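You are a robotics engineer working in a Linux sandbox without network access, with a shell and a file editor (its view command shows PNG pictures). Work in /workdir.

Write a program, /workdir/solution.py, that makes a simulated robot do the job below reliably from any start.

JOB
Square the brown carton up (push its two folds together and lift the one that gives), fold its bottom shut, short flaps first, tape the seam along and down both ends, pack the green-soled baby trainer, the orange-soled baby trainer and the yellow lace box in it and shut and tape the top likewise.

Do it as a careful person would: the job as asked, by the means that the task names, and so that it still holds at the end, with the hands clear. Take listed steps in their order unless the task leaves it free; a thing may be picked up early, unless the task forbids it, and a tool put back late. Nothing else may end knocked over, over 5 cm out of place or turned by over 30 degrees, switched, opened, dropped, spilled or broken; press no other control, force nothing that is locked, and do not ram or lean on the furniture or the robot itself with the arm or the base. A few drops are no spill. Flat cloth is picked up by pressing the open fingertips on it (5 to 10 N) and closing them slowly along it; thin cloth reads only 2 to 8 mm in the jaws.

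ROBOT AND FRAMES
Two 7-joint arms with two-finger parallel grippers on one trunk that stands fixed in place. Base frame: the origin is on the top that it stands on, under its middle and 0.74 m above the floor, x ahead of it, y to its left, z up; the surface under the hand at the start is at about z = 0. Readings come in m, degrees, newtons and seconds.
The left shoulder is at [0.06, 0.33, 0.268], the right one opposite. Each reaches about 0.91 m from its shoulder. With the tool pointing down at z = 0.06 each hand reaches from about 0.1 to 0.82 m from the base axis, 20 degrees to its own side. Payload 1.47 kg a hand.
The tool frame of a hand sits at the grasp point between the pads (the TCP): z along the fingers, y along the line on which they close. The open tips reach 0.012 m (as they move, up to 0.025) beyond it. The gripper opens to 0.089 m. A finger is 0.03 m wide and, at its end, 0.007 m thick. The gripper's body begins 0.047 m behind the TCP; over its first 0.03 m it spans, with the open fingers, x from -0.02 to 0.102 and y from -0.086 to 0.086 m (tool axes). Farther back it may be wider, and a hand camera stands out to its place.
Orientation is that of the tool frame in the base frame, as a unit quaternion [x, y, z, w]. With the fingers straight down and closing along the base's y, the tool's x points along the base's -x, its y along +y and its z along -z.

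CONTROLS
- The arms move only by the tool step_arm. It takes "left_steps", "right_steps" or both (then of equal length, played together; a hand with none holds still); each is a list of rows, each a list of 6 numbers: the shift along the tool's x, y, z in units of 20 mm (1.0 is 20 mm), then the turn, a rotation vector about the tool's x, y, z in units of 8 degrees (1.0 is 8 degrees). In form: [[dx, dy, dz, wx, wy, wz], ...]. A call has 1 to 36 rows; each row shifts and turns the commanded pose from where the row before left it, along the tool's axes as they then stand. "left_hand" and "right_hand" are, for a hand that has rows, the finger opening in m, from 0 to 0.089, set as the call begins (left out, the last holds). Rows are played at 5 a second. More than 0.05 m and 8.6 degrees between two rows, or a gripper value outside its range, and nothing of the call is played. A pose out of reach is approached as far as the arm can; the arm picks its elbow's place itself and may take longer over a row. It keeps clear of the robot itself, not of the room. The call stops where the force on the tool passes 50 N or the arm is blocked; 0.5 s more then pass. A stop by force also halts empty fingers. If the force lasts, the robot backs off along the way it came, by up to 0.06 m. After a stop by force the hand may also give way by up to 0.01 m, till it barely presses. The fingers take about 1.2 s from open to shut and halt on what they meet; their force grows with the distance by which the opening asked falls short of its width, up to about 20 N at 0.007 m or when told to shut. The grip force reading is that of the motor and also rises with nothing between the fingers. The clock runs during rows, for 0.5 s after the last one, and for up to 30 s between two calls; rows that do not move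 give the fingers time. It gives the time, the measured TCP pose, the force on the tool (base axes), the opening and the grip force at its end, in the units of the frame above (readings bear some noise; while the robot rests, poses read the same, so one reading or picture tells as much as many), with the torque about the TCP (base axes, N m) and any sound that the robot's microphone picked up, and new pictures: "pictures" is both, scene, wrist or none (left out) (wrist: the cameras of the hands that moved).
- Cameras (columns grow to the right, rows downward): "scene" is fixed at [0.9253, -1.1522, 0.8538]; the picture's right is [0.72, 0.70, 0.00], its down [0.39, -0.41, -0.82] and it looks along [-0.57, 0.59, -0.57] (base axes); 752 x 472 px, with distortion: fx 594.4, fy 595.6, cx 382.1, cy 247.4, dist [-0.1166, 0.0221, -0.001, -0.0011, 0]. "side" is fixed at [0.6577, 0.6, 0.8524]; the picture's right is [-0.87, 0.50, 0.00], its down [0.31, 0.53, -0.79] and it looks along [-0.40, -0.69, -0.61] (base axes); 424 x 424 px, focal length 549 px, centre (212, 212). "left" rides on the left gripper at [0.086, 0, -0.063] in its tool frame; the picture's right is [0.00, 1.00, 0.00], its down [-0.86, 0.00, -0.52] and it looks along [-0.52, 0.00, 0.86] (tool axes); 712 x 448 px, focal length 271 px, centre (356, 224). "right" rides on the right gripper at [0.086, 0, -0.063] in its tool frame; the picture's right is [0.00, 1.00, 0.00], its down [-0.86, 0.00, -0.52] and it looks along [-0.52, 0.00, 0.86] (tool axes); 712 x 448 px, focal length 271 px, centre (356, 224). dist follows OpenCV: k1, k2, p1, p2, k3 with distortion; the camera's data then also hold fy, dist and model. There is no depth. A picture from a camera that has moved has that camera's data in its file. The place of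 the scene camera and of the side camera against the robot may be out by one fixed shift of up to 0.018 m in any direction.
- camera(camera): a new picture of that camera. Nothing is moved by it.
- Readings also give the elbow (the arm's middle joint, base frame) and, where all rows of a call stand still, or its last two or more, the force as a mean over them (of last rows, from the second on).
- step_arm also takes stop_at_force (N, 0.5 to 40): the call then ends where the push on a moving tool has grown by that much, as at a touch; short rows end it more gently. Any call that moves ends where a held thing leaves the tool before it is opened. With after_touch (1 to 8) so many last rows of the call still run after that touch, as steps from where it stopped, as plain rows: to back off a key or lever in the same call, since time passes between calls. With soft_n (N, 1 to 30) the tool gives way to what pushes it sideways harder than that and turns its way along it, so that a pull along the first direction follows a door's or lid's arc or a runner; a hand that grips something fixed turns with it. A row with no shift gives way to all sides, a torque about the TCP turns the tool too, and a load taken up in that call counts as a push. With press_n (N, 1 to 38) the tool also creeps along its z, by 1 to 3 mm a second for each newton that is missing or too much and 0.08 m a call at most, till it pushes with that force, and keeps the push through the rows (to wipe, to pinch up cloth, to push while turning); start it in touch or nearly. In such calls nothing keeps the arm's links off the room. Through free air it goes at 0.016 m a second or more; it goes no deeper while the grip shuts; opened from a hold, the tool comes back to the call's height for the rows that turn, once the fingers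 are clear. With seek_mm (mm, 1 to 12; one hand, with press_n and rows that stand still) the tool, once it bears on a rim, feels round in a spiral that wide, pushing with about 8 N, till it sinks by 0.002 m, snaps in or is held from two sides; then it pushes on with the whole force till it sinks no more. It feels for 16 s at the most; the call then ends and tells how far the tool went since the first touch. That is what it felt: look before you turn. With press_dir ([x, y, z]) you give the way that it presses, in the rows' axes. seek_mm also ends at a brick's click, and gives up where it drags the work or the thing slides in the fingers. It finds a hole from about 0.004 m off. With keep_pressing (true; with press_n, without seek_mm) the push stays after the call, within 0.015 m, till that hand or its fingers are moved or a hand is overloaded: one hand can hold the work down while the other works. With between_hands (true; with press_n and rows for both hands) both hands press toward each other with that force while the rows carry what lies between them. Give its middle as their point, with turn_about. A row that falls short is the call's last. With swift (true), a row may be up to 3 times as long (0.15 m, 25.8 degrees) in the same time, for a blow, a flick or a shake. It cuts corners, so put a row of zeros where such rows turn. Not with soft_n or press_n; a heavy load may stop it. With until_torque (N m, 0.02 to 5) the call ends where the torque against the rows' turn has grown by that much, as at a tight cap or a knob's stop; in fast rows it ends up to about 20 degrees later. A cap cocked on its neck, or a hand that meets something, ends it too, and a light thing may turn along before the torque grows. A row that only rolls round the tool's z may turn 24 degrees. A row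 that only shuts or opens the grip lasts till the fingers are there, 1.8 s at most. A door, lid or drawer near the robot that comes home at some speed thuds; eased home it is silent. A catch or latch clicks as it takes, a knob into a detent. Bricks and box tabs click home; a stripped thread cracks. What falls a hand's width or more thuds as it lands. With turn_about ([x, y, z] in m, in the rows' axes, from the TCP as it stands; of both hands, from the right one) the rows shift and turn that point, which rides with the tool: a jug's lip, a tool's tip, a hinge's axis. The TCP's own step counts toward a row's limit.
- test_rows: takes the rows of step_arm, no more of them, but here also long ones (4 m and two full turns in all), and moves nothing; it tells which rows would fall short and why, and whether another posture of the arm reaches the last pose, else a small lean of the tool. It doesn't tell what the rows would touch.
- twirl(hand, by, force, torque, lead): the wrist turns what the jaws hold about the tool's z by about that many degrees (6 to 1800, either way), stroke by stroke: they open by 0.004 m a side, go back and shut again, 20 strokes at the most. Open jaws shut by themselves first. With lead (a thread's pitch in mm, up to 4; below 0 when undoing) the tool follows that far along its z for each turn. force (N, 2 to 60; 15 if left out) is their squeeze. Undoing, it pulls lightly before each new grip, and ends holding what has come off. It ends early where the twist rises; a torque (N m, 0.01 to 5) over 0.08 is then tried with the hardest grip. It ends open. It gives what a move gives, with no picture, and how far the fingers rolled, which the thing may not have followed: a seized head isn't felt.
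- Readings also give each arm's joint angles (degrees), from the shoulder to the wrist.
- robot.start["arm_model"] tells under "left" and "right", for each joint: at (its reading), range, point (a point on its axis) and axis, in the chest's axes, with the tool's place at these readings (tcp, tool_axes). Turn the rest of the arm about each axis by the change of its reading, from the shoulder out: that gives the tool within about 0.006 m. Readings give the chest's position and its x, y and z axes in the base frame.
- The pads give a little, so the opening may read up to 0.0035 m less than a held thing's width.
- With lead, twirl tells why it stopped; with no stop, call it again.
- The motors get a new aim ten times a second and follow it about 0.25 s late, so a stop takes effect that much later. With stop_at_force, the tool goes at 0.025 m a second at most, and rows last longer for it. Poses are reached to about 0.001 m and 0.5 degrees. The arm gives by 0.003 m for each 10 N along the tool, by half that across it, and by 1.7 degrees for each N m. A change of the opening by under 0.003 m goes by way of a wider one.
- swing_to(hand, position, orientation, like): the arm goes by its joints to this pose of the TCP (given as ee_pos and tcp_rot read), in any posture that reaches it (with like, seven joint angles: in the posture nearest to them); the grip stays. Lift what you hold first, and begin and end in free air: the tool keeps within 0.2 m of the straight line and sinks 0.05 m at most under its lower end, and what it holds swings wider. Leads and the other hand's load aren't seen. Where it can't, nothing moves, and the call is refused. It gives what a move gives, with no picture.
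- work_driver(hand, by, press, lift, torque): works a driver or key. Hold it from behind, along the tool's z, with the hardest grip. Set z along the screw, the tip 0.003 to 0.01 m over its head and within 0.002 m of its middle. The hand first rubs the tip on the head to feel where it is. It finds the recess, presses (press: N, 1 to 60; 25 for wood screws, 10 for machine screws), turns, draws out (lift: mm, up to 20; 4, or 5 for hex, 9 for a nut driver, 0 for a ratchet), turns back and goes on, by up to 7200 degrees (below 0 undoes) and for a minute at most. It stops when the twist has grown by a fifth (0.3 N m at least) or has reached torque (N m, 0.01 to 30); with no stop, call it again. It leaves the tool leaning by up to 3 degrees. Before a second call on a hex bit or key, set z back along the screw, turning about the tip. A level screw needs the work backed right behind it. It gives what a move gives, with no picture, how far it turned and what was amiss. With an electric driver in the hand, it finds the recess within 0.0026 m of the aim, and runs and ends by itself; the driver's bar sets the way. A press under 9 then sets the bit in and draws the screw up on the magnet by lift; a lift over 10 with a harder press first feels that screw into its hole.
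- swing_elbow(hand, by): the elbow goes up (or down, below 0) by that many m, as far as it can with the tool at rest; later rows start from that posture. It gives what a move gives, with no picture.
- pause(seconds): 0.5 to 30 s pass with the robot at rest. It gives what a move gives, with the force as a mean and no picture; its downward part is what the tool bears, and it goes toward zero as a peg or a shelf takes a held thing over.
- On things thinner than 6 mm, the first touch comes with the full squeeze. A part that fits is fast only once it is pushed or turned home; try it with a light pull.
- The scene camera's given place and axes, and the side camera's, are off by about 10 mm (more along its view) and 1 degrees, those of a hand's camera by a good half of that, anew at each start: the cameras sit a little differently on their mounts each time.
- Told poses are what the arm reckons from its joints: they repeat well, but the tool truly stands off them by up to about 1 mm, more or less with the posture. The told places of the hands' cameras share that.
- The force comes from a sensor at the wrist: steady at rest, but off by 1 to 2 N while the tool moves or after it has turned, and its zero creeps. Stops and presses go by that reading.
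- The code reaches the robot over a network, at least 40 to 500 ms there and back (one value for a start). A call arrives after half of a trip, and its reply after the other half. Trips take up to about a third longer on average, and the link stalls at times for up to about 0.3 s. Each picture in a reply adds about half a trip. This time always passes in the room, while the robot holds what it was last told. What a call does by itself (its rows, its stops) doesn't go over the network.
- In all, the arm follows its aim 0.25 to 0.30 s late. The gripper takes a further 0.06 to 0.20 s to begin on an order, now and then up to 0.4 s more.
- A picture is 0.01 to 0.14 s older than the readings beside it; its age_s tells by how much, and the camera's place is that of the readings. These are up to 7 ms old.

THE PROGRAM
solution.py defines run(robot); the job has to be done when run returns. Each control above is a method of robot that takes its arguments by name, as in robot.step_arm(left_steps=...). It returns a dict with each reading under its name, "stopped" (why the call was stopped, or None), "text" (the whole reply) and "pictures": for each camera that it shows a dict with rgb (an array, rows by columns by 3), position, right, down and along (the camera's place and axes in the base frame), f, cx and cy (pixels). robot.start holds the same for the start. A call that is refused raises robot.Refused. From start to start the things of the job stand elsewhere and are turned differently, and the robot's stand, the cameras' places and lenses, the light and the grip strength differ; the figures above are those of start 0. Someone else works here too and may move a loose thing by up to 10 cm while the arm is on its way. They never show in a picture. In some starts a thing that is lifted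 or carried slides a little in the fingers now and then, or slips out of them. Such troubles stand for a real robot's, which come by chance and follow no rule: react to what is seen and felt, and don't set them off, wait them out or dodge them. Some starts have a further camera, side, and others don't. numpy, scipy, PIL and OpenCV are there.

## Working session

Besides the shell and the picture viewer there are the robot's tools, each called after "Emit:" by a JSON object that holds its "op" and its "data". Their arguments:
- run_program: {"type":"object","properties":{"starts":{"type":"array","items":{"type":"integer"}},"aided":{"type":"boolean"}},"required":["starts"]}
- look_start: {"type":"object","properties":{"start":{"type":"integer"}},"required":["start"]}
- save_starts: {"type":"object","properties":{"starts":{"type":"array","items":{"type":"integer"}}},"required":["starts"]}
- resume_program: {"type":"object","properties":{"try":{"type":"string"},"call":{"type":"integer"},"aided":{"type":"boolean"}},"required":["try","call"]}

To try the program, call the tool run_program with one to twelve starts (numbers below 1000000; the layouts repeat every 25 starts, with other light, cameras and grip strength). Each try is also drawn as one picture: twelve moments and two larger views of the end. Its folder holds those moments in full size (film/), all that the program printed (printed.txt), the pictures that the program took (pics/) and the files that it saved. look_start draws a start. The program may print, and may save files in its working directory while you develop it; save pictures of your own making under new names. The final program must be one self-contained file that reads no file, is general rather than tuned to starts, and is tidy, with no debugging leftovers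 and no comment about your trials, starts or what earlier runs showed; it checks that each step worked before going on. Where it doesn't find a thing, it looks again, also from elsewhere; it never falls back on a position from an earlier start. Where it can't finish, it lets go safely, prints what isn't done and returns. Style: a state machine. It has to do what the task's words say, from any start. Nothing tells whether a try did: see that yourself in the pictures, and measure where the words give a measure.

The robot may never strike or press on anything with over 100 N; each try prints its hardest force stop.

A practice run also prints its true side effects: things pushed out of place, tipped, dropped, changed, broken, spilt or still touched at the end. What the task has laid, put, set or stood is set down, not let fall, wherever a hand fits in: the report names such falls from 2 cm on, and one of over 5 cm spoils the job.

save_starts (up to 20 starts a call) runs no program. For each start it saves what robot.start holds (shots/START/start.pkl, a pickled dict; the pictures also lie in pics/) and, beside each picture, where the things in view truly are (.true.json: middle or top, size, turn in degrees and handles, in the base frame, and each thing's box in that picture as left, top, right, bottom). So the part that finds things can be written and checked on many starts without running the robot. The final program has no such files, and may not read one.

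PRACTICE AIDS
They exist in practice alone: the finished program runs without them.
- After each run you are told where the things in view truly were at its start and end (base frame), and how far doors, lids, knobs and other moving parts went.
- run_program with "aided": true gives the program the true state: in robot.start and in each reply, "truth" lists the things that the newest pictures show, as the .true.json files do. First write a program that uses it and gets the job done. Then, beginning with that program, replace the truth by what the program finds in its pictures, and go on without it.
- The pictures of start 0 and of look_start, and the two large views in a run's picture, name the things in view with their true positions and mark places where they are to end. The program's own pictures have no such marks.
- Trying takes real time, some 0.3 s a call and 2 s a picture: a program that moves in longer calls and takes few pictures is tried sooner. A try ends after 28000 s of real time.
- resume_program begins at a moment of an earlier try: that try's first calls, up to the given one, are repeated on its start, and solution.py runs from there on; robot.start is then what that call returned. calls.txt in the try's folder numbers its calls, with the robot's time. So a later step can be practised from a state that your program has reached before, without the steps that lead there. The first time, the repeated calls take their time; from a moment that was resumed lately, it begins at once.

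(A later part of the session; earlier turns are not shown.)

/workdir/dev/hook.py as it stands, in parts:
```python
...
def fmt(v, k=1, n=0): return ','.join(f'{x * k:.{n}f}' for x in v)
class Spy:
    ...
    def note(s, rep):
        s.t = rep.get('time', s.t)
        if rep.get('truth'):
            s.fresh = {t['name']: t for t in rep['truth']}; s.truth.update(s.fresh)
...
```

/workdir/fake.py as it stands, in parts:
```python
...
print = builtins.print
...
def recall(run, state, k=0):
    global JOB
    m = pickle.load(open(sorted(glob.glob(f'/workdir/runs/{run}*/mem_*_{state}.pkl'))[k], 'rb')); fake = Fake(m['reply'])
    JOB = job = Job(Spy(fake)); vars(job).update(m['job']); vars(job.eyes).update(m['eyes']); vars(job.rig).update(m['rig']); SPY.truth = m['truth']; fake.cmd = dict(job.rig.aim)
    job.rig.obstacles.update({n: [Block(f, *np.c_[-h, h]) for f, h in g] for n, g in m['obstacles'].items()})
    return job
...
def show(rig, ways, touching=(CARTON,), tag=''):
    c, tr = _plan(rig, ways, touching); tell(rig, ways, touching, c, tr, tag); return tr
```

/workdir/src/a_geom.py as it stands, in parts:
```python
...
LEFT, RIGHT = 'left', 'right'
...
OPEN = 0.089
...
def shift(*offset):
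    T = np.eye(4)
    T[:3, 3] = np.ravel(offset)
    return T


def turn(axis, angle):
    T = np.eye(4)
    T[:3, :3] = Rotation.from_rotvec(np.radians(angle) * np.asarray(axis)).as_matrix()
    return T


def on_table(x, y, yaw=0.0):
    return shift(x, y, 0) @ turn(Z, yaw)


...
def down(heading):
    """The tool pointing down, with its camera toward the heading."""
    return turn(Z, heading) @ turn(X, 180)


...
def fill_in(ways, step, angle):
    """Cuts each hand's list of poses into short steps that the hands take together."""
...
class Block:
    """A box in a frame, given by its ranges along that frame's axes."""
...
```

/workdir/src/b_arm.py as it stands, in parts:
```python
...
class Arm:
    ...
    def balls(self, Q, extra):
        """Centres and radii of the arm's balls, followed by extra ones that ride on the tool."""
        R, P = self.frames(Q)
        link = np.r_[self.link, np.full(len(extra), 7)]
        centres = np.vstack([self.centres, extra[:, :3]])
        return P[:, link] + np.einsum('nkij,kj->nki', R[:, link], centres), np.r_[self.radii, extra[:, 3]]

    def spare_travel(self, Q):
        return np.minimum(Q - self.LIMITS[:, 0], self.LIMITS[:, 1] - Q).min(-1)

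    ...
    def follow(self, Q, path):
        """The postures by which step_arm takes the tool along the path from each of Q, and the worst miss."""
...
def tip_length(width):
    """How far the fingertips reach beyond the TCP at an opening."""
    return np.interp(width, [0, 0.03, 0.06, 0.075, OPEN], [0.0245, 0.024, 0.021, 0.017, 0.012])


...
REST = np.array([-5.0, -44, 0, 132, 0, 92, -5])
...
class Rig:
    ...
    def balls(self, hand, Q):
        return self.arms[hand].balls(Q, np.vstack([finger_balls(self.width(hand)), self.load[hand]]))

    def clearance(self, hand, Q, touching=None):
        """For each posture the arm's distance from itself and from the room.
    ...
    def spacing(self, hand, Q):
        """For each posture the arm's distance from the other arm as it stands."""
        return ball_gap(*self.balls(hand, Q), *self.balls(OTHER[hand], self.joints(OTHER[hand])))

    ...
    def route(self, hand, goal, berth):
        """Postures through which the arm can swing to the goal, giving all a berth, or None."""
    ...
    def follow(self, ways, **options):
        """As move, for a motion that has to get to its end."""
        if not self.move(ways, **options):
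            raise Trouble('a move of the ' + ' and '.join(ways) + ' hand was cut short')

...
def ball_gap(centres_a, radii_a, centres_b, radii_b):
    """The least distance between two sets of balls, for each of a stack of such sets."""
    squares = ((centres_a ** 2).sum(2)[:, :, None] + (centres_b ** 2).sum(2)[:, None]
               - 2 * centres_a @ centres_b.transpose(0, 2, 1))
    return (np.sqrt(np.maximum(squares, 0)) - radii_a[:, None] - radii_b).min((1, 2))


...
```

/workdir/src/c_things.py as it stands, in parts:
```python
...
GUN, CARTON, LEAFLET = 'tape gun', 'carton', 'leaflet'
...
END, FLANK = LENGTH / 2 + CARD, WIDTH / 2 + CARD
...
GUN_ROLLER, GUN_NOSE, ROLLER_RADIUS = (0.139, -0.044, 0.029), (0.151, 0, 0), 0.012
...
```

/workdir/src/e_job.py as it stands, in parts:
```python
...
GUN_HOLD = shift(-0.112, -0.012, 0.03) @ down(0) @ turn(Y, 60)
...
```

```bash
cd /workdir && cat > tmp/a.py <<'EOF'
from fake import *
job=recall('041','tape'); rig=job.rig; job.eyes.note(LEAFLET,on_table(.35,-.15)); rig.reply['left_width']=0.06
for top in (.171,.1):
  for X_,Y_,pitch,hd,ex,side in ((.255,0,35,-45,-.11,0),(.255,0,20,-45,-.11,0),(.255,0,0,-45,-.11,0),(.255,0,-20,-135,-.11,0),(.255,0,-35,-135,-.11,0),(.255,-.03,20,-45,-.11,0),(.255,.02,20,-45,-.11,0)):
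    carton=on_table(X_,Y_); out,over=.126,top+.012
    roller=lambda y,z,lean,x=0: carton @ shift(x, y, z) @ turn(Y,side) @ turn(X, lean) @ turn(Y, 90) @ inv(shift(GUN_ROLLER)) @ GUN_HOLD
    holder=lambda h,x=0,y=-.06,p=pitch: carton @ shift(x, y, top + h) @ down(hd) @ turn(Y,p) @ shift(0.015*np.sign(pitch), 0, -tip_length(OPEN))
    aside=roller(.08,over,5); t=time.time()
    R=[roller(.16,top-.03,5),roller(out,top-.055,5),roller(.104,over+.02,5),roller(.078,over,5),aside,aside,aside,aside,roller(.078,over,5),roller(-.104,over,25)]
    tr=show(rig,{RIGHT:R, LEFT:[*[holder(0)]*5,holder(.03),holder(.04,ex,-.03,pitch/2),holder(.07,ex,.1,0)]},tag=f'{top} {X_} {Y_} {pitch} {hd} {ex}')
    if tr: print('        ',fmt(ball_gap(*rig.balls(LEFT, tr[LEFT]), *rig.balls(RIGHT, tr[RIGHT]))[::2],1000))
EOF
python3 - < tmp/a.py
```

```text
    plan 0.171 0.255 0 35 -45 -0.11 33.8 mut -19 | r 54,24,2,61,28,107,60 o/r 104,145 lim 62 | l -28,2,109,130,131,-30,-105 o/r 85,11 lim 21
         77,71,64,54,45,54,56,45,17,9,8,-16,-19,6,52
    plan 0.171 0.255 0 20 -45 -0.11 31.0 mut -19 | r 54,24,2,61,28,107,60 o/r 104,145 lim 62 | l 11,22,72,114,137,-50,-120 o/r 88,43 lim 16
         -16,15,-14,-4,7,12,29,38,27,10,9,-6,-19,-10,28
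    plan 0.171 0.255 0 0 -45 -0.11 51.3 mut -45 | r 54,24,2,61,28,107,60 o/r 104,145 lim 62 | l -10,86,113,121,-74,107,70 o/r 89,46 lim 27
         -26,-45,-22,-33,-35,-35,-38,-31,13,19,11,-8,-5,21,65
    plan 0.171 0.255 0 -20 -135 -0.11 34.3 mut -2 | r 54,24,2,61,28,107,60 o/r 104,145 lim 62 | l 88,33,-23,84,174,-72,115 o/r 80,25 lim -1
         28,53,43,39,36,35,54,59,41,10,-1,2,9,36,80
    plan 0.171 0.255 0 -35 -135 -0.11 41.4 mut -6 | r 54,24,2,61,28,107,60 o/r 104,145 lim 62 | l 83,40,-7,78,155,-82,130 o/r 62,12 lim -2
         13,35,32,38,44,36,39,71,33,-4,-6,8,19,58,105
    plan 0.171 0.255 -0.03 20 -45 -0.11 43.6 mut -25 | r 40,18,18,70,23,104,60 o/r 101,149 lim 59 | l 23,25,62,107,136,-52,-120 o/r 94,52 lim 4
         -25,8,-15,-6,3,10,26,33,27,10,5,-6,-19,-10,28
    plan 0.171 0.255 0.02 20 -45 -0.11 30.1 mut -19 | r 48,30,14,53,22,107,65 o/r 104,144 lim 55 | l 2,21,80,118,137,-49,-120 o/r 83,38 lim 21
         -12,18,-13,-2,7,13,30,38,27,10,9,-6,-19,-10,28
    plan 0.1 0.255 0 35 -45 -0.11 43.1 mut -19 | r 53,21,4,77,26,95,55 o/r 123,127 lim 53 | l 138,13,-60,135,139,-13,-105 o/r 116,8 lim 6
         96,71,64,54,45,54,56,45,17,1,-0,-16,-19,6,52
    plan 0.1 0.255 0 20 -45 -0.11 33.9 mut -19 | r 53,21,4,77,26,95,55 o/r 123,127 lim 53 | l 23,23,58,121,129,-40,-110 o/r 86,38 lim 10
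         7,5,-2,-7,4,20,34,42,27,10,8,-6,-19,-10,28
    plan 0.1 0.255 0 0 -45 -0.11 56.1 mut -50 | r 53,21,4,77,26,95,55 o/r 123,127 lim 53 | l -12,92,105,126,-83,103,70 o/r 69,24 lim 20
         -39,-50,-26,-32,-32,-36,-43,-49,-9,19,19,-4,-8,4,42
    plan 0.1 0.255 0 -20 -135 -0.11 36.3 mut -7 | r 53,21,4,77,26,95,55 o/r 123,127 lim 53 | l 84,38,-16,89,171,-63,120 o/r 96,22 lim -1
         39,28,43,35,35,40,66,84,41,7,-7,-1,9,36,80
    plan 0.1 0.255 0 -35 -135 -0.11 44.4 mut -9 | r 53,21,4,77,26,95,55 o/r 123,127 lim 53 | l 83,46,-6,82,154,-75,135 o/r 77,11 lim -3
         56,56,47,48,44,49,55,75,33,-9,-7,8,19,58,105
    plan 0.1 0.255 -0.03 20 -45 -0.11 41.0 mut -34 | r 38,16,20,85,22,93,55 o/r 118,114 lim 54 | l 25,32,61,115,121,-46,-105 o/r 109,44 lim 22
         -15,1,-28,-22,-12,-0,10,13,27,10,9,-6,-19,-10,28
    plan 0.1 0.255 0.02 20 -45 -0.11 30.8 mut -19 | r 60,25,-4,71,29,97,55 o/r 122,136 lim 53 | l 16,21,64,125,129,-38,-110 o/r 67,31 lim 17
         4,3,4,-3,8,25,40,49,27,10,9,-6,-19,-10,28
```

```bash
cd /workdir && cat > tmp/a.py <<'EOF'
from fake import *
for top in (.171,.1):
  for X_,Y_,pitch,hd,hy in ((.255,0,35,-45,-.06),(.255,0,45,-45,-.06),(.255,-.03,35,-45,-.06),(.255,-.03,45,-45,-.06),(.255,-.03,40,-38,-.055),(.215,-.03,35,-45,-.06)):
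    job=recall('041','tape'); rig=job.rig; job.eyes.note(LEAFLET,on_table(.35,-.15)); rig.reply['left_width']=0.089
    carton=on_table(X_,Y_); out,over=.126,top+.012; rig.obstacles[CARTON]=[Block(carton,(-FLANK,FLANK),(-END,END),(0,top))]
    roller=lambda y,z,lean,x=0: carton @ shift(x, y, z) @ turn(X, lean) @ turn(Y, 90) @ inv(shift(GUN_ROLLER)) @ GUN_HOLD
    holder=lambda h,x=0,y=hy,p=pitch,hd=hd: carton @ shift(x, y, top + h) @ down(hd) @ turn(Y,p) @ shift(0.015*np.sign(pitch), 0, -tip_length(OPEN))
    aside=roller(.08,over,5); t=time.time()
    R=[*[roller(.16,top-.03,5)]*2,roller(out,top-.055,5),roller(.104,over+.02,5),roller(.078,over,5),aside]
    tr=show(rig,{RIGHT:R, LEFT:[holder(.06),*[holder(0)]*4,holder(.04)]},tag=f'{top} {X_} {Y_} {pitch} {hd}')
    if not tr: continue
    print('        ',fmt(ball_gap(*rig.balls(LEFT, tr[LEFT]), *rig.balls(RIGHT, tr[RIGHT]))[::2],1000),end=' ')
    for k,w in ((0,0),(-1,0)):
        rig.reply.update({'left_joint angles':tr[LEFT][k],'right_joint angles':tr[RIGHT][k],'left_width':w}); r=rig.route(LEFT,REST,0); print('route',r is not None and len(r),end=' ')
    for ex in (-.11,-.13):
        Q=rig.arms[LEFT].follow(tr[LEFT][-1],fill_in({0:[holder(.04),holder(.06,ex,-.06,10,-90),holder(.1,ex,.1,0,-90)]},.03,8)[0])[0][0]; print('| rows',fmt([d.min() for d in (*rig.clearance(LEFT,Q,[CARTON]),rig.spacing(LEFT,Q))],1000),rig.arms[LEFT].spare_travel(Q).min().round(),end='')
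    print()
EOF
python3 - < tmp/a.py
```

```text
    plan 0.171 0.255 0 35 -45 2.3 mut 41 | r 54,24,2,61,28,107,60 o/r 104,145 lim 62 | l 32,-30,35,152,10,21,15 o/r 72,31 lim 24
         83,78,60,58,46,44 route False route False | rows 88,-35,34 27.0| rows 88,-42,41 27.0
    plan 0.171 0.255 0 45 -45 6.2 mut 35 | r 54,24,2,61,28,107,60 o/r 104,145 lim 62 | l -150,35,-138,159,15,7,15 o/r 85,30 lim 14
         89,85,72,62,46,35 route False route False | rows 91,-36,34 7.0| rows 91,-42,38 9.0
    plan 0.171 0.255 -0.03 35 -45 3.1 mut 41 | r 62,18,-11,69,31,107,55 o/r 104,146 lim 62 | l -0,7,84,117,136,-41,-115 o/r 132,40 lim 39
         47,44,71,55,54,44 route False route False | rows 74,43,-37 15.0| rows 75,19,-30 15.0
    plan 0.171 0.255 -0.03 45 -45 5.7 mut 34 | r 62,18,-11,69,31,107,55 o/r 104,146 lim 62 | l 28,-28,40,154,-9,6,35 o/r 53,39 lim 23
         66,62,52,37,35,35 route False route False | rows 74,-20,34 25.0| rows 74,-24,38 25.0
    plan 0.171 0.255 -0.03 40 -38 3.9 mut 33 | r 62,18,-11,69,31,107,55 o/r 104,146 lim 62 | l 31,-26,38,149,-15,18,45 o/r 72,33 lim 28
         72,62,49,45,34,37 route False route False | rows 91,-19,34 30.0| rows 91,-24,46 30.0
    plan 0.171 0.215 -0.03 35 -45 10.8 mut 14 | r 51,12,7,78,27,101,60 o/r 111,149 lim 67 | l 47,-24,26,148,-14,23,40 o/r 92,19 lim 29
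         55,39,24,25,16,28 route False route False | rows 107,-30,31 31.0| rows 107,-42,31 31.0
    plan 0.1 0.255 0 35 -45 4.3 mut 41 | r 53,21,4,77,26,95,55 o/r 123,127 lim 75 | l -20,-5,96,129,147,-24,-120 o/r 121,20 lim 21
         71,83,71,64,54,44 route False route False | rows 109,33,16 -33.0| rows 105,29,37 -29.0
    plan 0.1 0.255 0 45 -45 17.9 mut 10 | r 53,21,4,77,26,95,55 o/r 123,127 lim 75 | l -5,-23,70,136,-167,-10,-165 o/r 91,35 lim 8
         75,70,47,33,18,15 route False route False | rows 94,29,20 -41.0| rows 88,18,23 -37.0
    plan 0.1 0.255 -0.03 35 -45 3.6 mut 41 | r 64,16,-12,84,30,96,50 o/r 123,114 lim 74 | l 29,9,56,127,121,-33,-95 o/r 121,20 lim 44
         67,57,62,49,52,44 route False route False | rows 100,31,-11 12.0| rows 100,26,-9 15.0
    plan 0.1 0.255 -0.03 45 -45 11.7 mut 35 | r 64,16,-12,84,30,96,50 o/r 123,114 lim 74 | l 3,-24,68,158,-3,-9,35 o/r 36,36 lim 22
         66,64,55,39,37,35 route False route False | rows 39,-5,34 22.0| rows 39,-18,38 22.0
    plan 0.1 0.255 -0.03 40 -38 8.1 mut 32 | r 64,16,-12,84,30,96,50 o/r 123,114 lim 74 | l 7,-24,62,154,-15,3,50 o/r 47,38 lim 25
         67,60,47,44,33,37 route False route False | rows 55,-4,34 26.0| rows 55,-17,46 26.0
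    plan 0.1 0.215 -0.03 35 -45 14.8 mut 14 | r 52,11,7,91,27,91,55 o/r 128,145 lim 78 | l 23,-21,51,154,-9,9,40 o/r 48,19 lim 26
         55,38,23,24,15,24 route False route False | rows 64,-33,28 26.0| rows 64,-45,28 26.0
```

```bash
cd /workdir && ls && wc -l src/* dev/*
```

```text
__pycache__
dev
ed.py
fake.py
last
lay.py
lg
mk
mont.py
off.py
pics
res
runs
shots
solution.py
src
start0
tmp
vt.py
zoom.py
   115 src/a_geom.py
   381 src/b_arm.py
    51 src/c_things.py
   414 src/e_job.py
    50 dev/cheat.py
    18 dev/e1.py
    18 dev/e10.py
     5 dev/e11.py
    16 dev/e12.py
    15 dev/e13.py
    20 dev/e14.py
    15 dev/e15.py
    12 dev/e16.py
    15 dev/e17.py
     4 dev/e18.py
    14 dev/e2.py
    25 dev/e3.py
    24 dev/e4.py
    24 dev/e5.py
    19 dev/e6.py
    17 dev/e7.py
    18 dev/e8.py
    16 dev/e9.py
    72 dev/hook.py
     1 dev/mem.py
    15 dev/s1.py
     1 dev/t.py
   408 dev/xlib.py
  1803 total
```

```bash
cd /workdir && cat src/a_geom.py src/b_arm.py
```

```text
"""Squares up a flat carton, shuts and tapes its bottom, packs it, and shuts and tapes its top.

Lengths are in metres and angles in degrees; a pose is a 4 x 4 matrix in the base frame.
The job is the state machine in class Job; Eyes finds things, Rig moves the arms.
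"""
import itertools

import cv2
import numpy as np
from numpy.linalg import inv, norm
from scipy.optimize import least_squares
from scipy.sparse.csgraph import dijkstra
from scipy.spatial.transform import Rotation

LEFT, RIGHT = 'left', 'right'
HANDS = (LEFT, RIGHT)
SIDE = {LEFT: 1, RIGHT: -1}
OTHER = {LEFT: RIGHT, RIGHT: LEFT}
X, Y, Z = np.eye(3)
OPEN = 0.089


class Trouble(Exception):
    """A step did not come out as it should."""


# ---------------------------------------------------------------- geometry

def sin(angle):
    return np.sin(np.radians(angle))


def cos(angle):
    return np.cos(np.radians(angle))


def wrap(angle, period=360):
    return (angle + period / 2) % period - period / 2


def shift(*offset):
    T = np.eye(4)
    T[:3, 3] = np.ravel(offset)
    return T


def turn(axis, angle):
    T = np.eye(4)
    T[:3, :3] = Rotation.from_rotvec(np.radians(angle) * np.asarray(axis)).as_matrix()
    return T


def on_table(x, y, yaw=0.0):
    return shift(x, y, 0) @ turn(Z, yaw)


def yaw_of(T):
    return np.degrees(np.arctan2(T[1, 0], T[0, 0]))


def raised(T, height):
    return shift(0, 0, height) @ T


def apply(T, points):
    return np.asarray(points, float) @ T[:3, :3].T + T[:3, 3]


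def down(heading):
    """The tool pointing down, with its camera toward the heading."""
    return turn(Z, heading) @ turn(X, 180)


def gap(a, b):
    """Distance and angle between two poses."""
    cosine = (np.trace(a[:3, :3].T @ b[:3, :3]) - 1) / 2
    return norm(a[:3, 3] - b[:3, 3]), np.degrees(np.arccos(np.clip(cosine, -1, 1)))


def rotation_vector(T):
    return Rotation.from_matrix(T[:3, :3]).as_rotvec(degrees=True)


def blend(a, b, share):
    T = a @ turn(rotation_vector(inv(a) @ b), share)
    T[:3, 3] += share * (b[:3, 3] - a[:3, 3])
    return T


def fill_in(ways, step, angle):
    """Cuts each hand's list of poses into short steps that the hands take together."""
    paths = {hand: [way[0]] for hand, way in ways.items()}
    for i in range(1, max(map(len, ways.values()))):
        legs = {hand: (paths[hand][-1], way[min(i, len(way) - 1)]) for hand, way in ways.items()}
        count = max(1, int(np.ceil(max(np.max(np.divide(gap(*leg), (step, angle))) for leg in legs.values()))))
        for hand, leg in legs.items():
            paths[hand] += [blend(*leg, (k + 1) / count) for k in range(count)]
    return paths


class Block:
    """A box in a frame, given by its ranges along that frame's axes."""

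    def __init__(self, frame, *ranges):
        self.frame = frame @ shift(np.mean(ranges, axis=1))
        self.back = inv(self.frame)
        self.half = np.ptp(ranges, axis=1) / 2

    def distance(self, points):
        excess = np.abs(apply(self.back, points)) - self.half
        return norm(np.maximum(excess, 0), axis=-1) + np.minimum(excess.max(-1), 0)


def nearest(blocks, points):
    return min(block.distance(points).min() for block in blocks)


# ---------------------------------------------------------------- the arms

def chain(link, radius, *points):
    """Balls (link, x, y, z, radius) that fill a tube through the points."""
    balls = []
        count = int(np.ceil(norm(np.subtract(a, b)) / (0.9 * radius)))
        balls += [(link, *p, radius) for p in np.linspace(a, b, count, endpoint=False)]
    return balls + [(link, *points[-1], radius)]


def spin(axis, radians):
    """Rotation matrices about one coordinate axis."""
    i, j = (axis + 1) % 3, (axis + 2) % 3
    R = np.zeros(np.shape(radians) + (3, 3))
    R[..., axis, axis] = 1
    R[..., i, i] = R[..., j, j] = np.cos(radians)
    R[..., j, i] = np.sin(radians)
    R[..., i, j] = -R[..., j, i]
    return R


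class Arm:
    """Kinematics of one arm, and its shape as balls. Q is a stack of postures."""

    LIMITS = np.array([[-175, 175], [-116, 118], [-175, 175], [-3, 181], [-175, 175], [-95, 178], [-175, 175]])
    LINKS = np.array([[0, 0, 0], [0, 0, 0], [0, 0, 0], [0.0525, 0, 0.293], [-0.0775, 0, 0.3425],
                      [0, 0, 0], [-0.076, 0, 0.2469]])
    SHAPE = np.array(
        chain(0, 0.052, (0, 0, -0.22), (0, 0, 0))
        + chain(2, 0.046, (0, 0.075, 0), (0, 0.072, 0.11), (0, 0, 0.15), (0, 0, 0.21))
        + chain(3, 0.046, (0.026, 0, 0.25), (0.0525, 0, 0.293))
        + chain(4, 0.043, (0, -0.065, 0), (-0.0775, -0.06, 0.07), (-0.0775, 0, 0.13), (-0.0775, 0, 0.23))
        + chain(5, 0.038, (0, 0.025, -0.088), (0, 0.05, -0.0625), (0, 0.05, 0))
        + chain(6, 0.042, (0, 0, 0), (-0.076, 0, 0.012), (-0.076, 0, 0.09))
        + [(7, 0, y, -0.115, 0.037) for y in (-0.015, 0.015)] + [(7, 0, y, -0.075, 0.032) for y in (-0.022, 0.022)]
        + [(7, -0.038, 0, -0.095, 0.024), (7, 0.088, 0, -0.072, 0.02), (7, 0.06, 0, -0.098, 0.015)])
    TOOL_FLIP = np.array([-1, -1, 1])

    def __init__(self, side):
        self.shoulder = np.array([0.06, 0.33 * side, 0.268])
        self.sense = np.array([-side, 1] * 3 + [-side], float)
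        self.link = self.SHAPE[:, 0].astype(int)
        self.centres = self.SHAPE[:, 1:4] * [1, -side, 1]
        self.radii = self.SHAPE[:, 4]
        a, b = self.link[:, None], self.link[None]
        self.pairs = np.nonzero((a <= 2) & (b >= 5) | (a == 0) & (b >= 3) | (a == 4) & (b == 7)
                                | (a == 2) & (b == 4) & (self.centres[None, :, 2] > 0.15))

    def frames(self, Q):
        """Axes and origins of the base, the six inner links and the tool."""
        Q = np.radians(np.atleast_2d(Q)) * self.sense
        R, P = [np.tile(np.eye(3), (len(Q), 1, 1))], [np.tile(self.shoulder, (len(Q), 1))]
        for i in range(7):
            P.append(P[-1] + R[-1] @ self.LINKS[i])
            R.append(R[-1] @ spin(1 if i % 2 else 2, Q[:, i]))
        R[-1] = R[-1] * self.TOOL_FLIP
        return np.stack(R, 1), np.stack(P, 1)

    def tool(self, q):
        R, P = self.frames(q)
        T = shift(P[0, 7])
        T[:3, :3] = R[0, 7]
        return T

    def balls(self, Q, extra):
        """Centres and radii of the arm's balls, followed by extra ones that ride on the tool."""
        R, P = self.frames(Q)
        link = np.r_[self.link, np.full(len(extra), 7)]
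        centres = np.vstack([self.centres, extra[:, :3]])
        return P[:, link] + np.einsum('nkij,kj->nki', R[:, link], centres), np.r_[self.radii, extra[:, 3]]

    def spare_travel(self, Q):
        return np.minimum(Q - self.LIMITS[:, 0], self.LIMITS[:, 1] - Q).min(-1)

    def postures(self, T):
        """All postures that put the tool at T, one for each branch and setting of the last joint."""
        rolls = np.arange(-170, 171, 5.0)
        q7 = np.radians(np.tile(rolls, 2)) * self.sense[6]
        R6 = (T[:3, :3] * self.TOOL_FLIP) @ spin(2, -q7)
        reach = T[:3, 3] - R6 @ self.LINKS[6] - self.shoulder
        upper, fore = self.LINKS[3], self.LINKS[4]
        with np.errstate(invalid='ignore'):
            bend = np.arccos(((reach ** 2).sum(1) - upper @ upper - fore @ fore) / (2 * norm(upper) * norm(fore)))
            q4 = np.arctan2(upper[0], upper[2]) - np.arctan2(fore[0], fore[2]) + bend
            in_forearm = spin(1, -q4) @ upper + fore
            in_wrist = np.einsum('nji,nj->ni', R6, reach)
            q5 = np.arcsin(-in_wrist[:, 1] / in_forearm[:, 0])
        q5[len(rolls):] = np.pi - q5[len(rolls):]
        q6 = np.arctan2(in_forearm[:, 0] * np.cos(q5), in_forearm[:, 2]) - np.arctan2(in_wrist[:, 0], in_wrist[:, 2])
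        R3 = R6 @ spin(1, -q6) @ spin(2, -q5) @ spin(1, -q4)
        Q = np.column_stack([np.arctan2(R3[:, 1, 2], R3[:, 0, 2]), np.arccos(np.clip(R3[:, 2, 2], -1, 1)),
                             np.arctan2(R3[:, 2, 1], -R3[:, 2, 0]), q4, q5, q6, q7])
        Q = np.vstack([Q, Q * [1, -1, 1, 1, 1, 1, 1] + [np.pi, 0, np.pi, 0, 0, 0, 0]])
        Q = wrap(np.degrees(Q) * self.sense)
        return Q[self.spare_travel(Q) > 0]

    def follow(self, Q, path):
        """The postures by which step_arm takes the tool along the path from each of Q, and the worst miss."""
        Q = np.atleast_2d(Q)
        track, miss = [], np.zeros(len(Q))
        for T in path:
            for gain in (0.5, 1, 1):
                R, P = self.frames(Q)
                axes = np.stack([R[:, i + 1, :, 1 if i % 2 else 2] * self.sense[i] for i in range(7)], 1)
                J = np.concatenate([np.cross(axes, P[:, 7:] - P[:, 1:]), 0.3 * axes], 2)
                E = T[:3, :3] @ R[:, 7].transpose(0, 2, 1)
                error = np.c_[T[:3, 3] - P[:, 7], 0.15 * (E[:, [2, 0, 1], [1, 2, 0]] - E[:, [1, 2, 0], [2, 0, 1]])]
                step = J @ np.linalg.solve(J.transpose(0, 2, 1) @ J + 1e-5 * np.eye(6), error[..., None])
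                Q = Q + gain * np.degrees(step[..., 0])
            miss = np.maximum(miss, norm(error, axis=1))
            track.append(Q)
        return np.stack(track, 1), miss


def tip_length(width):
    """How far the fingertips reach beyond the TCP at an opening."""
    return np.interp(width, [0, 0.03, 0.06, 0.075, OPEN], [0.0245, 0.024, 0.021, 0.017, 0.012])


def finger_balls(width):
    tip = tip_length(width)
    return np.array([(0, s * (width / 2 + out), tip - back, 0.014) for s in (-1, 1)
                     for out, back in ((0.003, 0.012), (0.008, 0.036), (0.018, 0.06), (0.028, 0.08))])


NO_BALLS = np.zeros((0, 4))
BASE = np.eye(4)
MAST = [Block(BASE, (-0.03, 0.03), (-0.03, 0.03), (0, 2)), Block(BASE, (-0.09, 0.07), (-0.035, 0.035), (0, 0.11))]
FENCE = [Block(BASE, (-2, 2), (-2, 2), (-1, 0)), Block(BASE, (0.61, 2), (-2, 2), (0, 2)),
         Block(BASE, (-2, -0.31), (-2, 2), (0, 2)), Block(BASE, (0.0, 2), (0.5, 2), (0, 2))]
REST = np.array([-5.0, -44, 0, 132, 0, 92, -5])
TOO_AWKWARD = 25


class Rig:
    """Moves the arms, keeping them clear of each other and of the known obstacles."""

    def __init__(self, robot):
        self.robot = robot
        self.reply = robot.start
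        self.arms = {hand: Arm(SIDE[hand]) for hand in HANDS}
        self.aim = {hand: self.pose(hand) for hand in HANDS}
        self.load = {hand: NO_BALLS for hand in HANDS}
        self.obstacles = {'mast': MAST, 'fence': FENCE}
        self.sounds = []

    # readings

    def pose(self, hand):
        T = shift(self.reply[hand + '_ee_pos'])
        T[:3, :3] = Rotation.from_quat(self.reply[hand + '_tcp_rot']).as_matrix()
        return T

    def joints(self, hand):
        return np.array(self.reply[hand + '_joint angles'], float)

    def force(self, hand):
        return np.array(self.reply[hand + '_ft_force'], float)

    def width(self, hand):
        return self.reply[hand + '_width']

    # planning

    def balls(self, hand, Q):
        return self.arms[hand].balls(Q, np.vstack([finger_balls(self.width(hand)), self.load[hand]]))

    def clearance(self, hand, Q, touching=None):
        """For each posture the arm's distance from itself and from the room.

        With touching, the obstacles it names do not count, nor do the fingers and their load.
        """
        arm = self.arms[hand]
        centres, radii = self.balls(hand, Q)
        i, j = arm.pairs
        own = (norm(centres[:, i] - centres[:, j], axis=2) - radii[i] - radii[j]).min(1)
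        moving = slice(np.count_nonzero(arm.link == 0), len(radii) if touching is None else len(arm.link))
        blocks = [b for name, group in self.obstacles.items() if name not in (touching or ()) for b in group]
        room = np.min([(b.distance(centres[:, moving]) - radii[moving]).min(1) for b in blocks], axis=0)
        trunk, held = slice(np.count_nonzero(arm.link <= 4)), slice(len(arm.link), None)
        return own, np.minimum(room, ball_gap(centres[:, trunk], radii[trunk], centres[:, held], radii[held]))

    def spacing(self, hand, Q):
        """For each posture the arm's distance from the other arm as it stands."""
        return ball_gap(*self.balls(hand, Q), *self.balls(OTHER[hand], self.joints(OTHER[hand])))

    def tracks(self, hand, path, touching):
        """The joint tracks by which the arm can follow a path, with their costs, the easiest first."""
        arm = self.arms[hand]
        starts = arm.postures(path[0])
        if not len(starts):
            return []
        Q, miss = arm.follow(starts, path)
        jump = np.abs(np.diff(Q, axis=1, prepend=Q[:, :1])).max((1, 2))
        costs = (shortfall(arm.spare_travel(Q).min(1), 22, 6) + (jump / 25) ** 2 + 1000 * (miss > 0.01)
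                 + ((Q[:, :, [1, 2, 4]] / [90, 200, 200]) ** 2).sum(2).mean(1)
                 + ((Q[:, 0] - self.joints(hand)) ** 2).sum(1) / 400 ** 2)
        Q = Q[:, np.unique(np.linspace(0, len(path) - 1, 40).round().astype(int))]
        found = []
        for k in np.flatnonzero(costs < TOO_AWKWARD):
            own, room = (d.min() for d in self.clearance(hand, Q[k], touching))
            found.append((costs[k] + shortfall(own, 0.07, 0.012) + shortfall(room, 0.025, 0.007), Q[k]))
        return sorted(found, key=lambda track: track[0])

    def plan(self, ways, touching=(), partner=None):
        """The cost and the joint tracks of the easiest manner to follow the ways.

        With a way for one hand only, partner is the posture of the other arm.
        """
        options = {hand: self.tracks(hand, path, touching) for hand, path in fill_in(ways, 0.03, 8).items()}
        for hand in set(HANDS) - set(ways):
            options[hand] = [(0, np.array([self.joints(hand) if partner is None else partner]))]
        right = [(cost, Q, self.balls(RIGHT, Q)) for cost, Q in options[RIGHT]]
        best = np.inf, None
        for left_cost, left_track in options[LEFT]:
            left_balls = self.balls(LEFT, left_track) if left_cost < best[0] else None
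            for right_cost, right_track, right_balls in right:
                if left_cost + right_cost >= best[0]:
                    break
                cost = left_cost + right_cost + shortfall(ball_gap(*left_balls, *right_balls).min(), 0.06, 0.015)
                if cost < best[0]:
                    best = cost, {LEFT: left_track, RIGHT: right_track}
        return best

    def choose(self, hand, ways, touching=(), good=2.0):
        """The first of the ways that the arm follows with ease while the other rests, or else
        the least awkward: (index, cost)."""
        costs = []
        for way in ways:
            costs.append(self.plan({hand: way}, touching, REST)[0])
            if costs[-1] < good:
                break
        return int(np.argmin(costs)), min(costs)

    def route(self, hand, goal, berth):
        """Postures through which the arm can swing to the goal, giving all a berth, or None."""
        arm, start = self.arms[hand], self.joints(hand)
        ends = np.array([start, goal])
        at_ends = np.array([*self.clearance(hand, ends), self.spacing(hand, ends)]) - 0.004
        steepest = max(arm.frames(ends)[0][:, 7, 2, 2].max() + 0.15, -0.7) if len(self.load[hand]) else 1.1

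        def free(Q):
            away = np.abs(Q[:, None] - ends).max(2)
            needed = np.minimum((at_ends[:, None] + (0.0004 + berth / 30) * away).min(2), np.add([[0.05], [0.03], [0.06]], berth))
            distances = np.array([*self.clearance(hand, Q), self.spacing(hand, Q)])
            return (distances > needed).all(0) & (arm.frames(Q)[0][:, 7, 2, 2] < steepest)

        def line(a, b):
            return np.linspace(a, b, int(np.abs(a - b).max() / 3) + 2)

        if at_ends[2, 1] < 0.01:
            return None
        random = np.random.default_rng(0)
        nodes, verdicts = ends, {}
        for spread in (0, 15, 25, 40, 60):
            if spread:
                Q = start + random.uniform(0, 1, (300, 1)) * (goal - start) + random.normal(0, spread, (300, 7))
                nodes = np.vstack([nodes, Q[(arm.spare_travel(Q) > 10) & free(Q)][:25]])
            lengths = norm((nodes[:, None] - nodes) * [1, 1, 1, 1, 0.6, 0.6, 0.3], axis=2) + 10
            while True:
                for edge in (edge for edge, clear in verdicts.items() if not clear):
                    lengths[edge] = lengths[edge[::-1]] = 0
                before = dijkstra(lengths, indices=1, return_predecessors=True)[1]
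                if before[0] < 0:
                    break
                stops = [0]
                while stops[-1] != 1:
                    stops.append(before[stops[-1]])
                for edge in zip(stops, stops[1:]):
                    if edge not in verdicts:
                        verdicts[edge] = free(line(*nodes[list(edge)])).all()
                    if not verdicts[edge]:
                        break
                else:
                    return nodes[stops[1:]]
        return None

    # motion

    def take_in(self, reply):
        self.reply = reply
        for line in reply['text'].splitlines():
            if line.startswith('heard:'):
                self.sounds += [word.strip() for word in line[6:].split(',')]

    def swing(self, hand, goal, T=None):
        """One straight move of the joints, in halves where the tool would stray far."""
        arm, start = self.arms[hand], self.joints(hand)
        T = arm.tool(goal) if T is None else T
        places = arm.frames(np.linspace(start, goal, 9))[1][:, 7]
        strays = (norm(places - np.linspace(places[0], places[-1], 9), axis=1).max() > 0.14
                  or places[:, 2].min() < places[[0, -1], 2].min() - 0.03)
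        if not strays:
            try:
                self.take_in(self.robot.swing_to(hand=hand, position=T[:3, 3].tolist(), like=goal.tolist(),
                                                 orientation=Rotation.from_matrix(T[:3, :3]).as_quat().tolist()))
            except self.robot.Refused:
                if np.abs(goal - start).max() < 15:
                    raise
            else:
                self.aim[hand] = self.pose(hand) if self.reply['stopped'] else T
                if self.reply['stopped']:
                    raise Trouble(f'the {hand} arm was stopped on its way')
                return
        self.swing(hand, (start + goal) / 2)
        self.swing(hand, goal, T)

    def travel(self, hand, goal, T):
        for berth in (0, 0.015, 0.03):
            stops = self.route(hand, goal, berth)
            if stops is None:
                break
            try:
                for q in stops[:-1]:
                    self.swing(hand, q)
                self.swing(hand, goal, T)
                return
            except self.robot.Refused:
                continue
        raise Trouble(f'the {hand} arm has no free way')

    def ready(self, ways, touching=()):
        """Brings each hand to the start of its way, in a posture that suits all of the way."""
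        cost, tracks = self.plan(ways, touching)
        if cost > TOO_AWKWARD:
            raise Trouble('the work is out of reach for the ' + ' and '.join(ways) + ' arm')
        order = sorted(ways, key=lambda hand: -self.spacing(hand, tracks[hand][:1])[0])
        if len(ways) > 1 and self.route(order[0], tracks[order[0]][0], 0) is None:
            self.rest(order[1])
        for hand in order:
            self.travel(hand, tracks[hand][0], ways[hand][0])

    def rest(self, hand):
        """Takes the hand up and out of the way, before its own shoulder."""
        if np.abs(self.joints(hand) - REST).max() > 8:
            self.travel(hand, REST, self.arms[hand].tool(REST))

    def move(self, ways, widths=None, step=0.025, angle=6.0, settle=0, **options):
        """Takes the hands through their poses together; returns whether they got to the end."""
        paths = fill_in({hand: [self.aim[hand], *way] for hand, way in ways.items()}, step, angle)
        paths = {hand: path + path[-1:] * settle for hand, path in paths.items()}
        options.update({hand + '_hand': float(width) for hand, width in (widths or {}).items()})
        for first in range(0, max(map(len, paths.values())) - 1, 36):
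            parts = {hand: path[first:first + 37] for hand, path in paths.items()}
            for hand, part in parts.items():
                steps = [inv(a) @ b for a, b in zip(part, part[1:])]
                options[hand + '_steps'] = [np.r_[T[:3, 3] / 0.02, rotation_vector(T) / 8].tolist() for T in steps]
            self.take_in(self.robot.step_arm(**options))
            cut_short = self.reply['stopped'] or 'out of reach' in self.reply['text']
            for hand, part in parts.items():
                self.aim[hand] = self.pose(hand) if cut_short else part[-1]
            if cut_short:
                return False
        return True

    def follow(self, ways, **options):
        """As move, for a motion that has to get to its end."""
        if not self.move(ways, **options):
            raise Trouble('a move of the ' + ' and '.join(ways) + ' hand was cut short')

    def grip(self, widths):
        self.move({hand: [self.aim[hand]] for hand in widths}, widths, settle=1)

    def touch(self, hand, T, force):
        """Moves slowly toward T; returns whether the hand met something."""
        self.move({hand: [T]}, step=0.002, stop_at_force=force)
        return bool(self.reply['stopped'])


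def ball_gap(centres_a, radii_a, centres_b, radii_b):
    """The least distance between two sets of balls, for each of a stack of such sets."""
    squares = ((centres_a ** 2).sum(2)[:, :, None] + (centres_b ** 2).sum(2)[:, None]
               - 2 * centres_a @ centres_b.transpose(0, 2, 1))
    return (np.sqrt(np.maximum(squares, 0)) - radii_a[:, None] - radii_b).min((1, 2))


def shortfall(value, wanted, scale):
    return (np.maximum(0, wanted - value) / scale) ** 2
```

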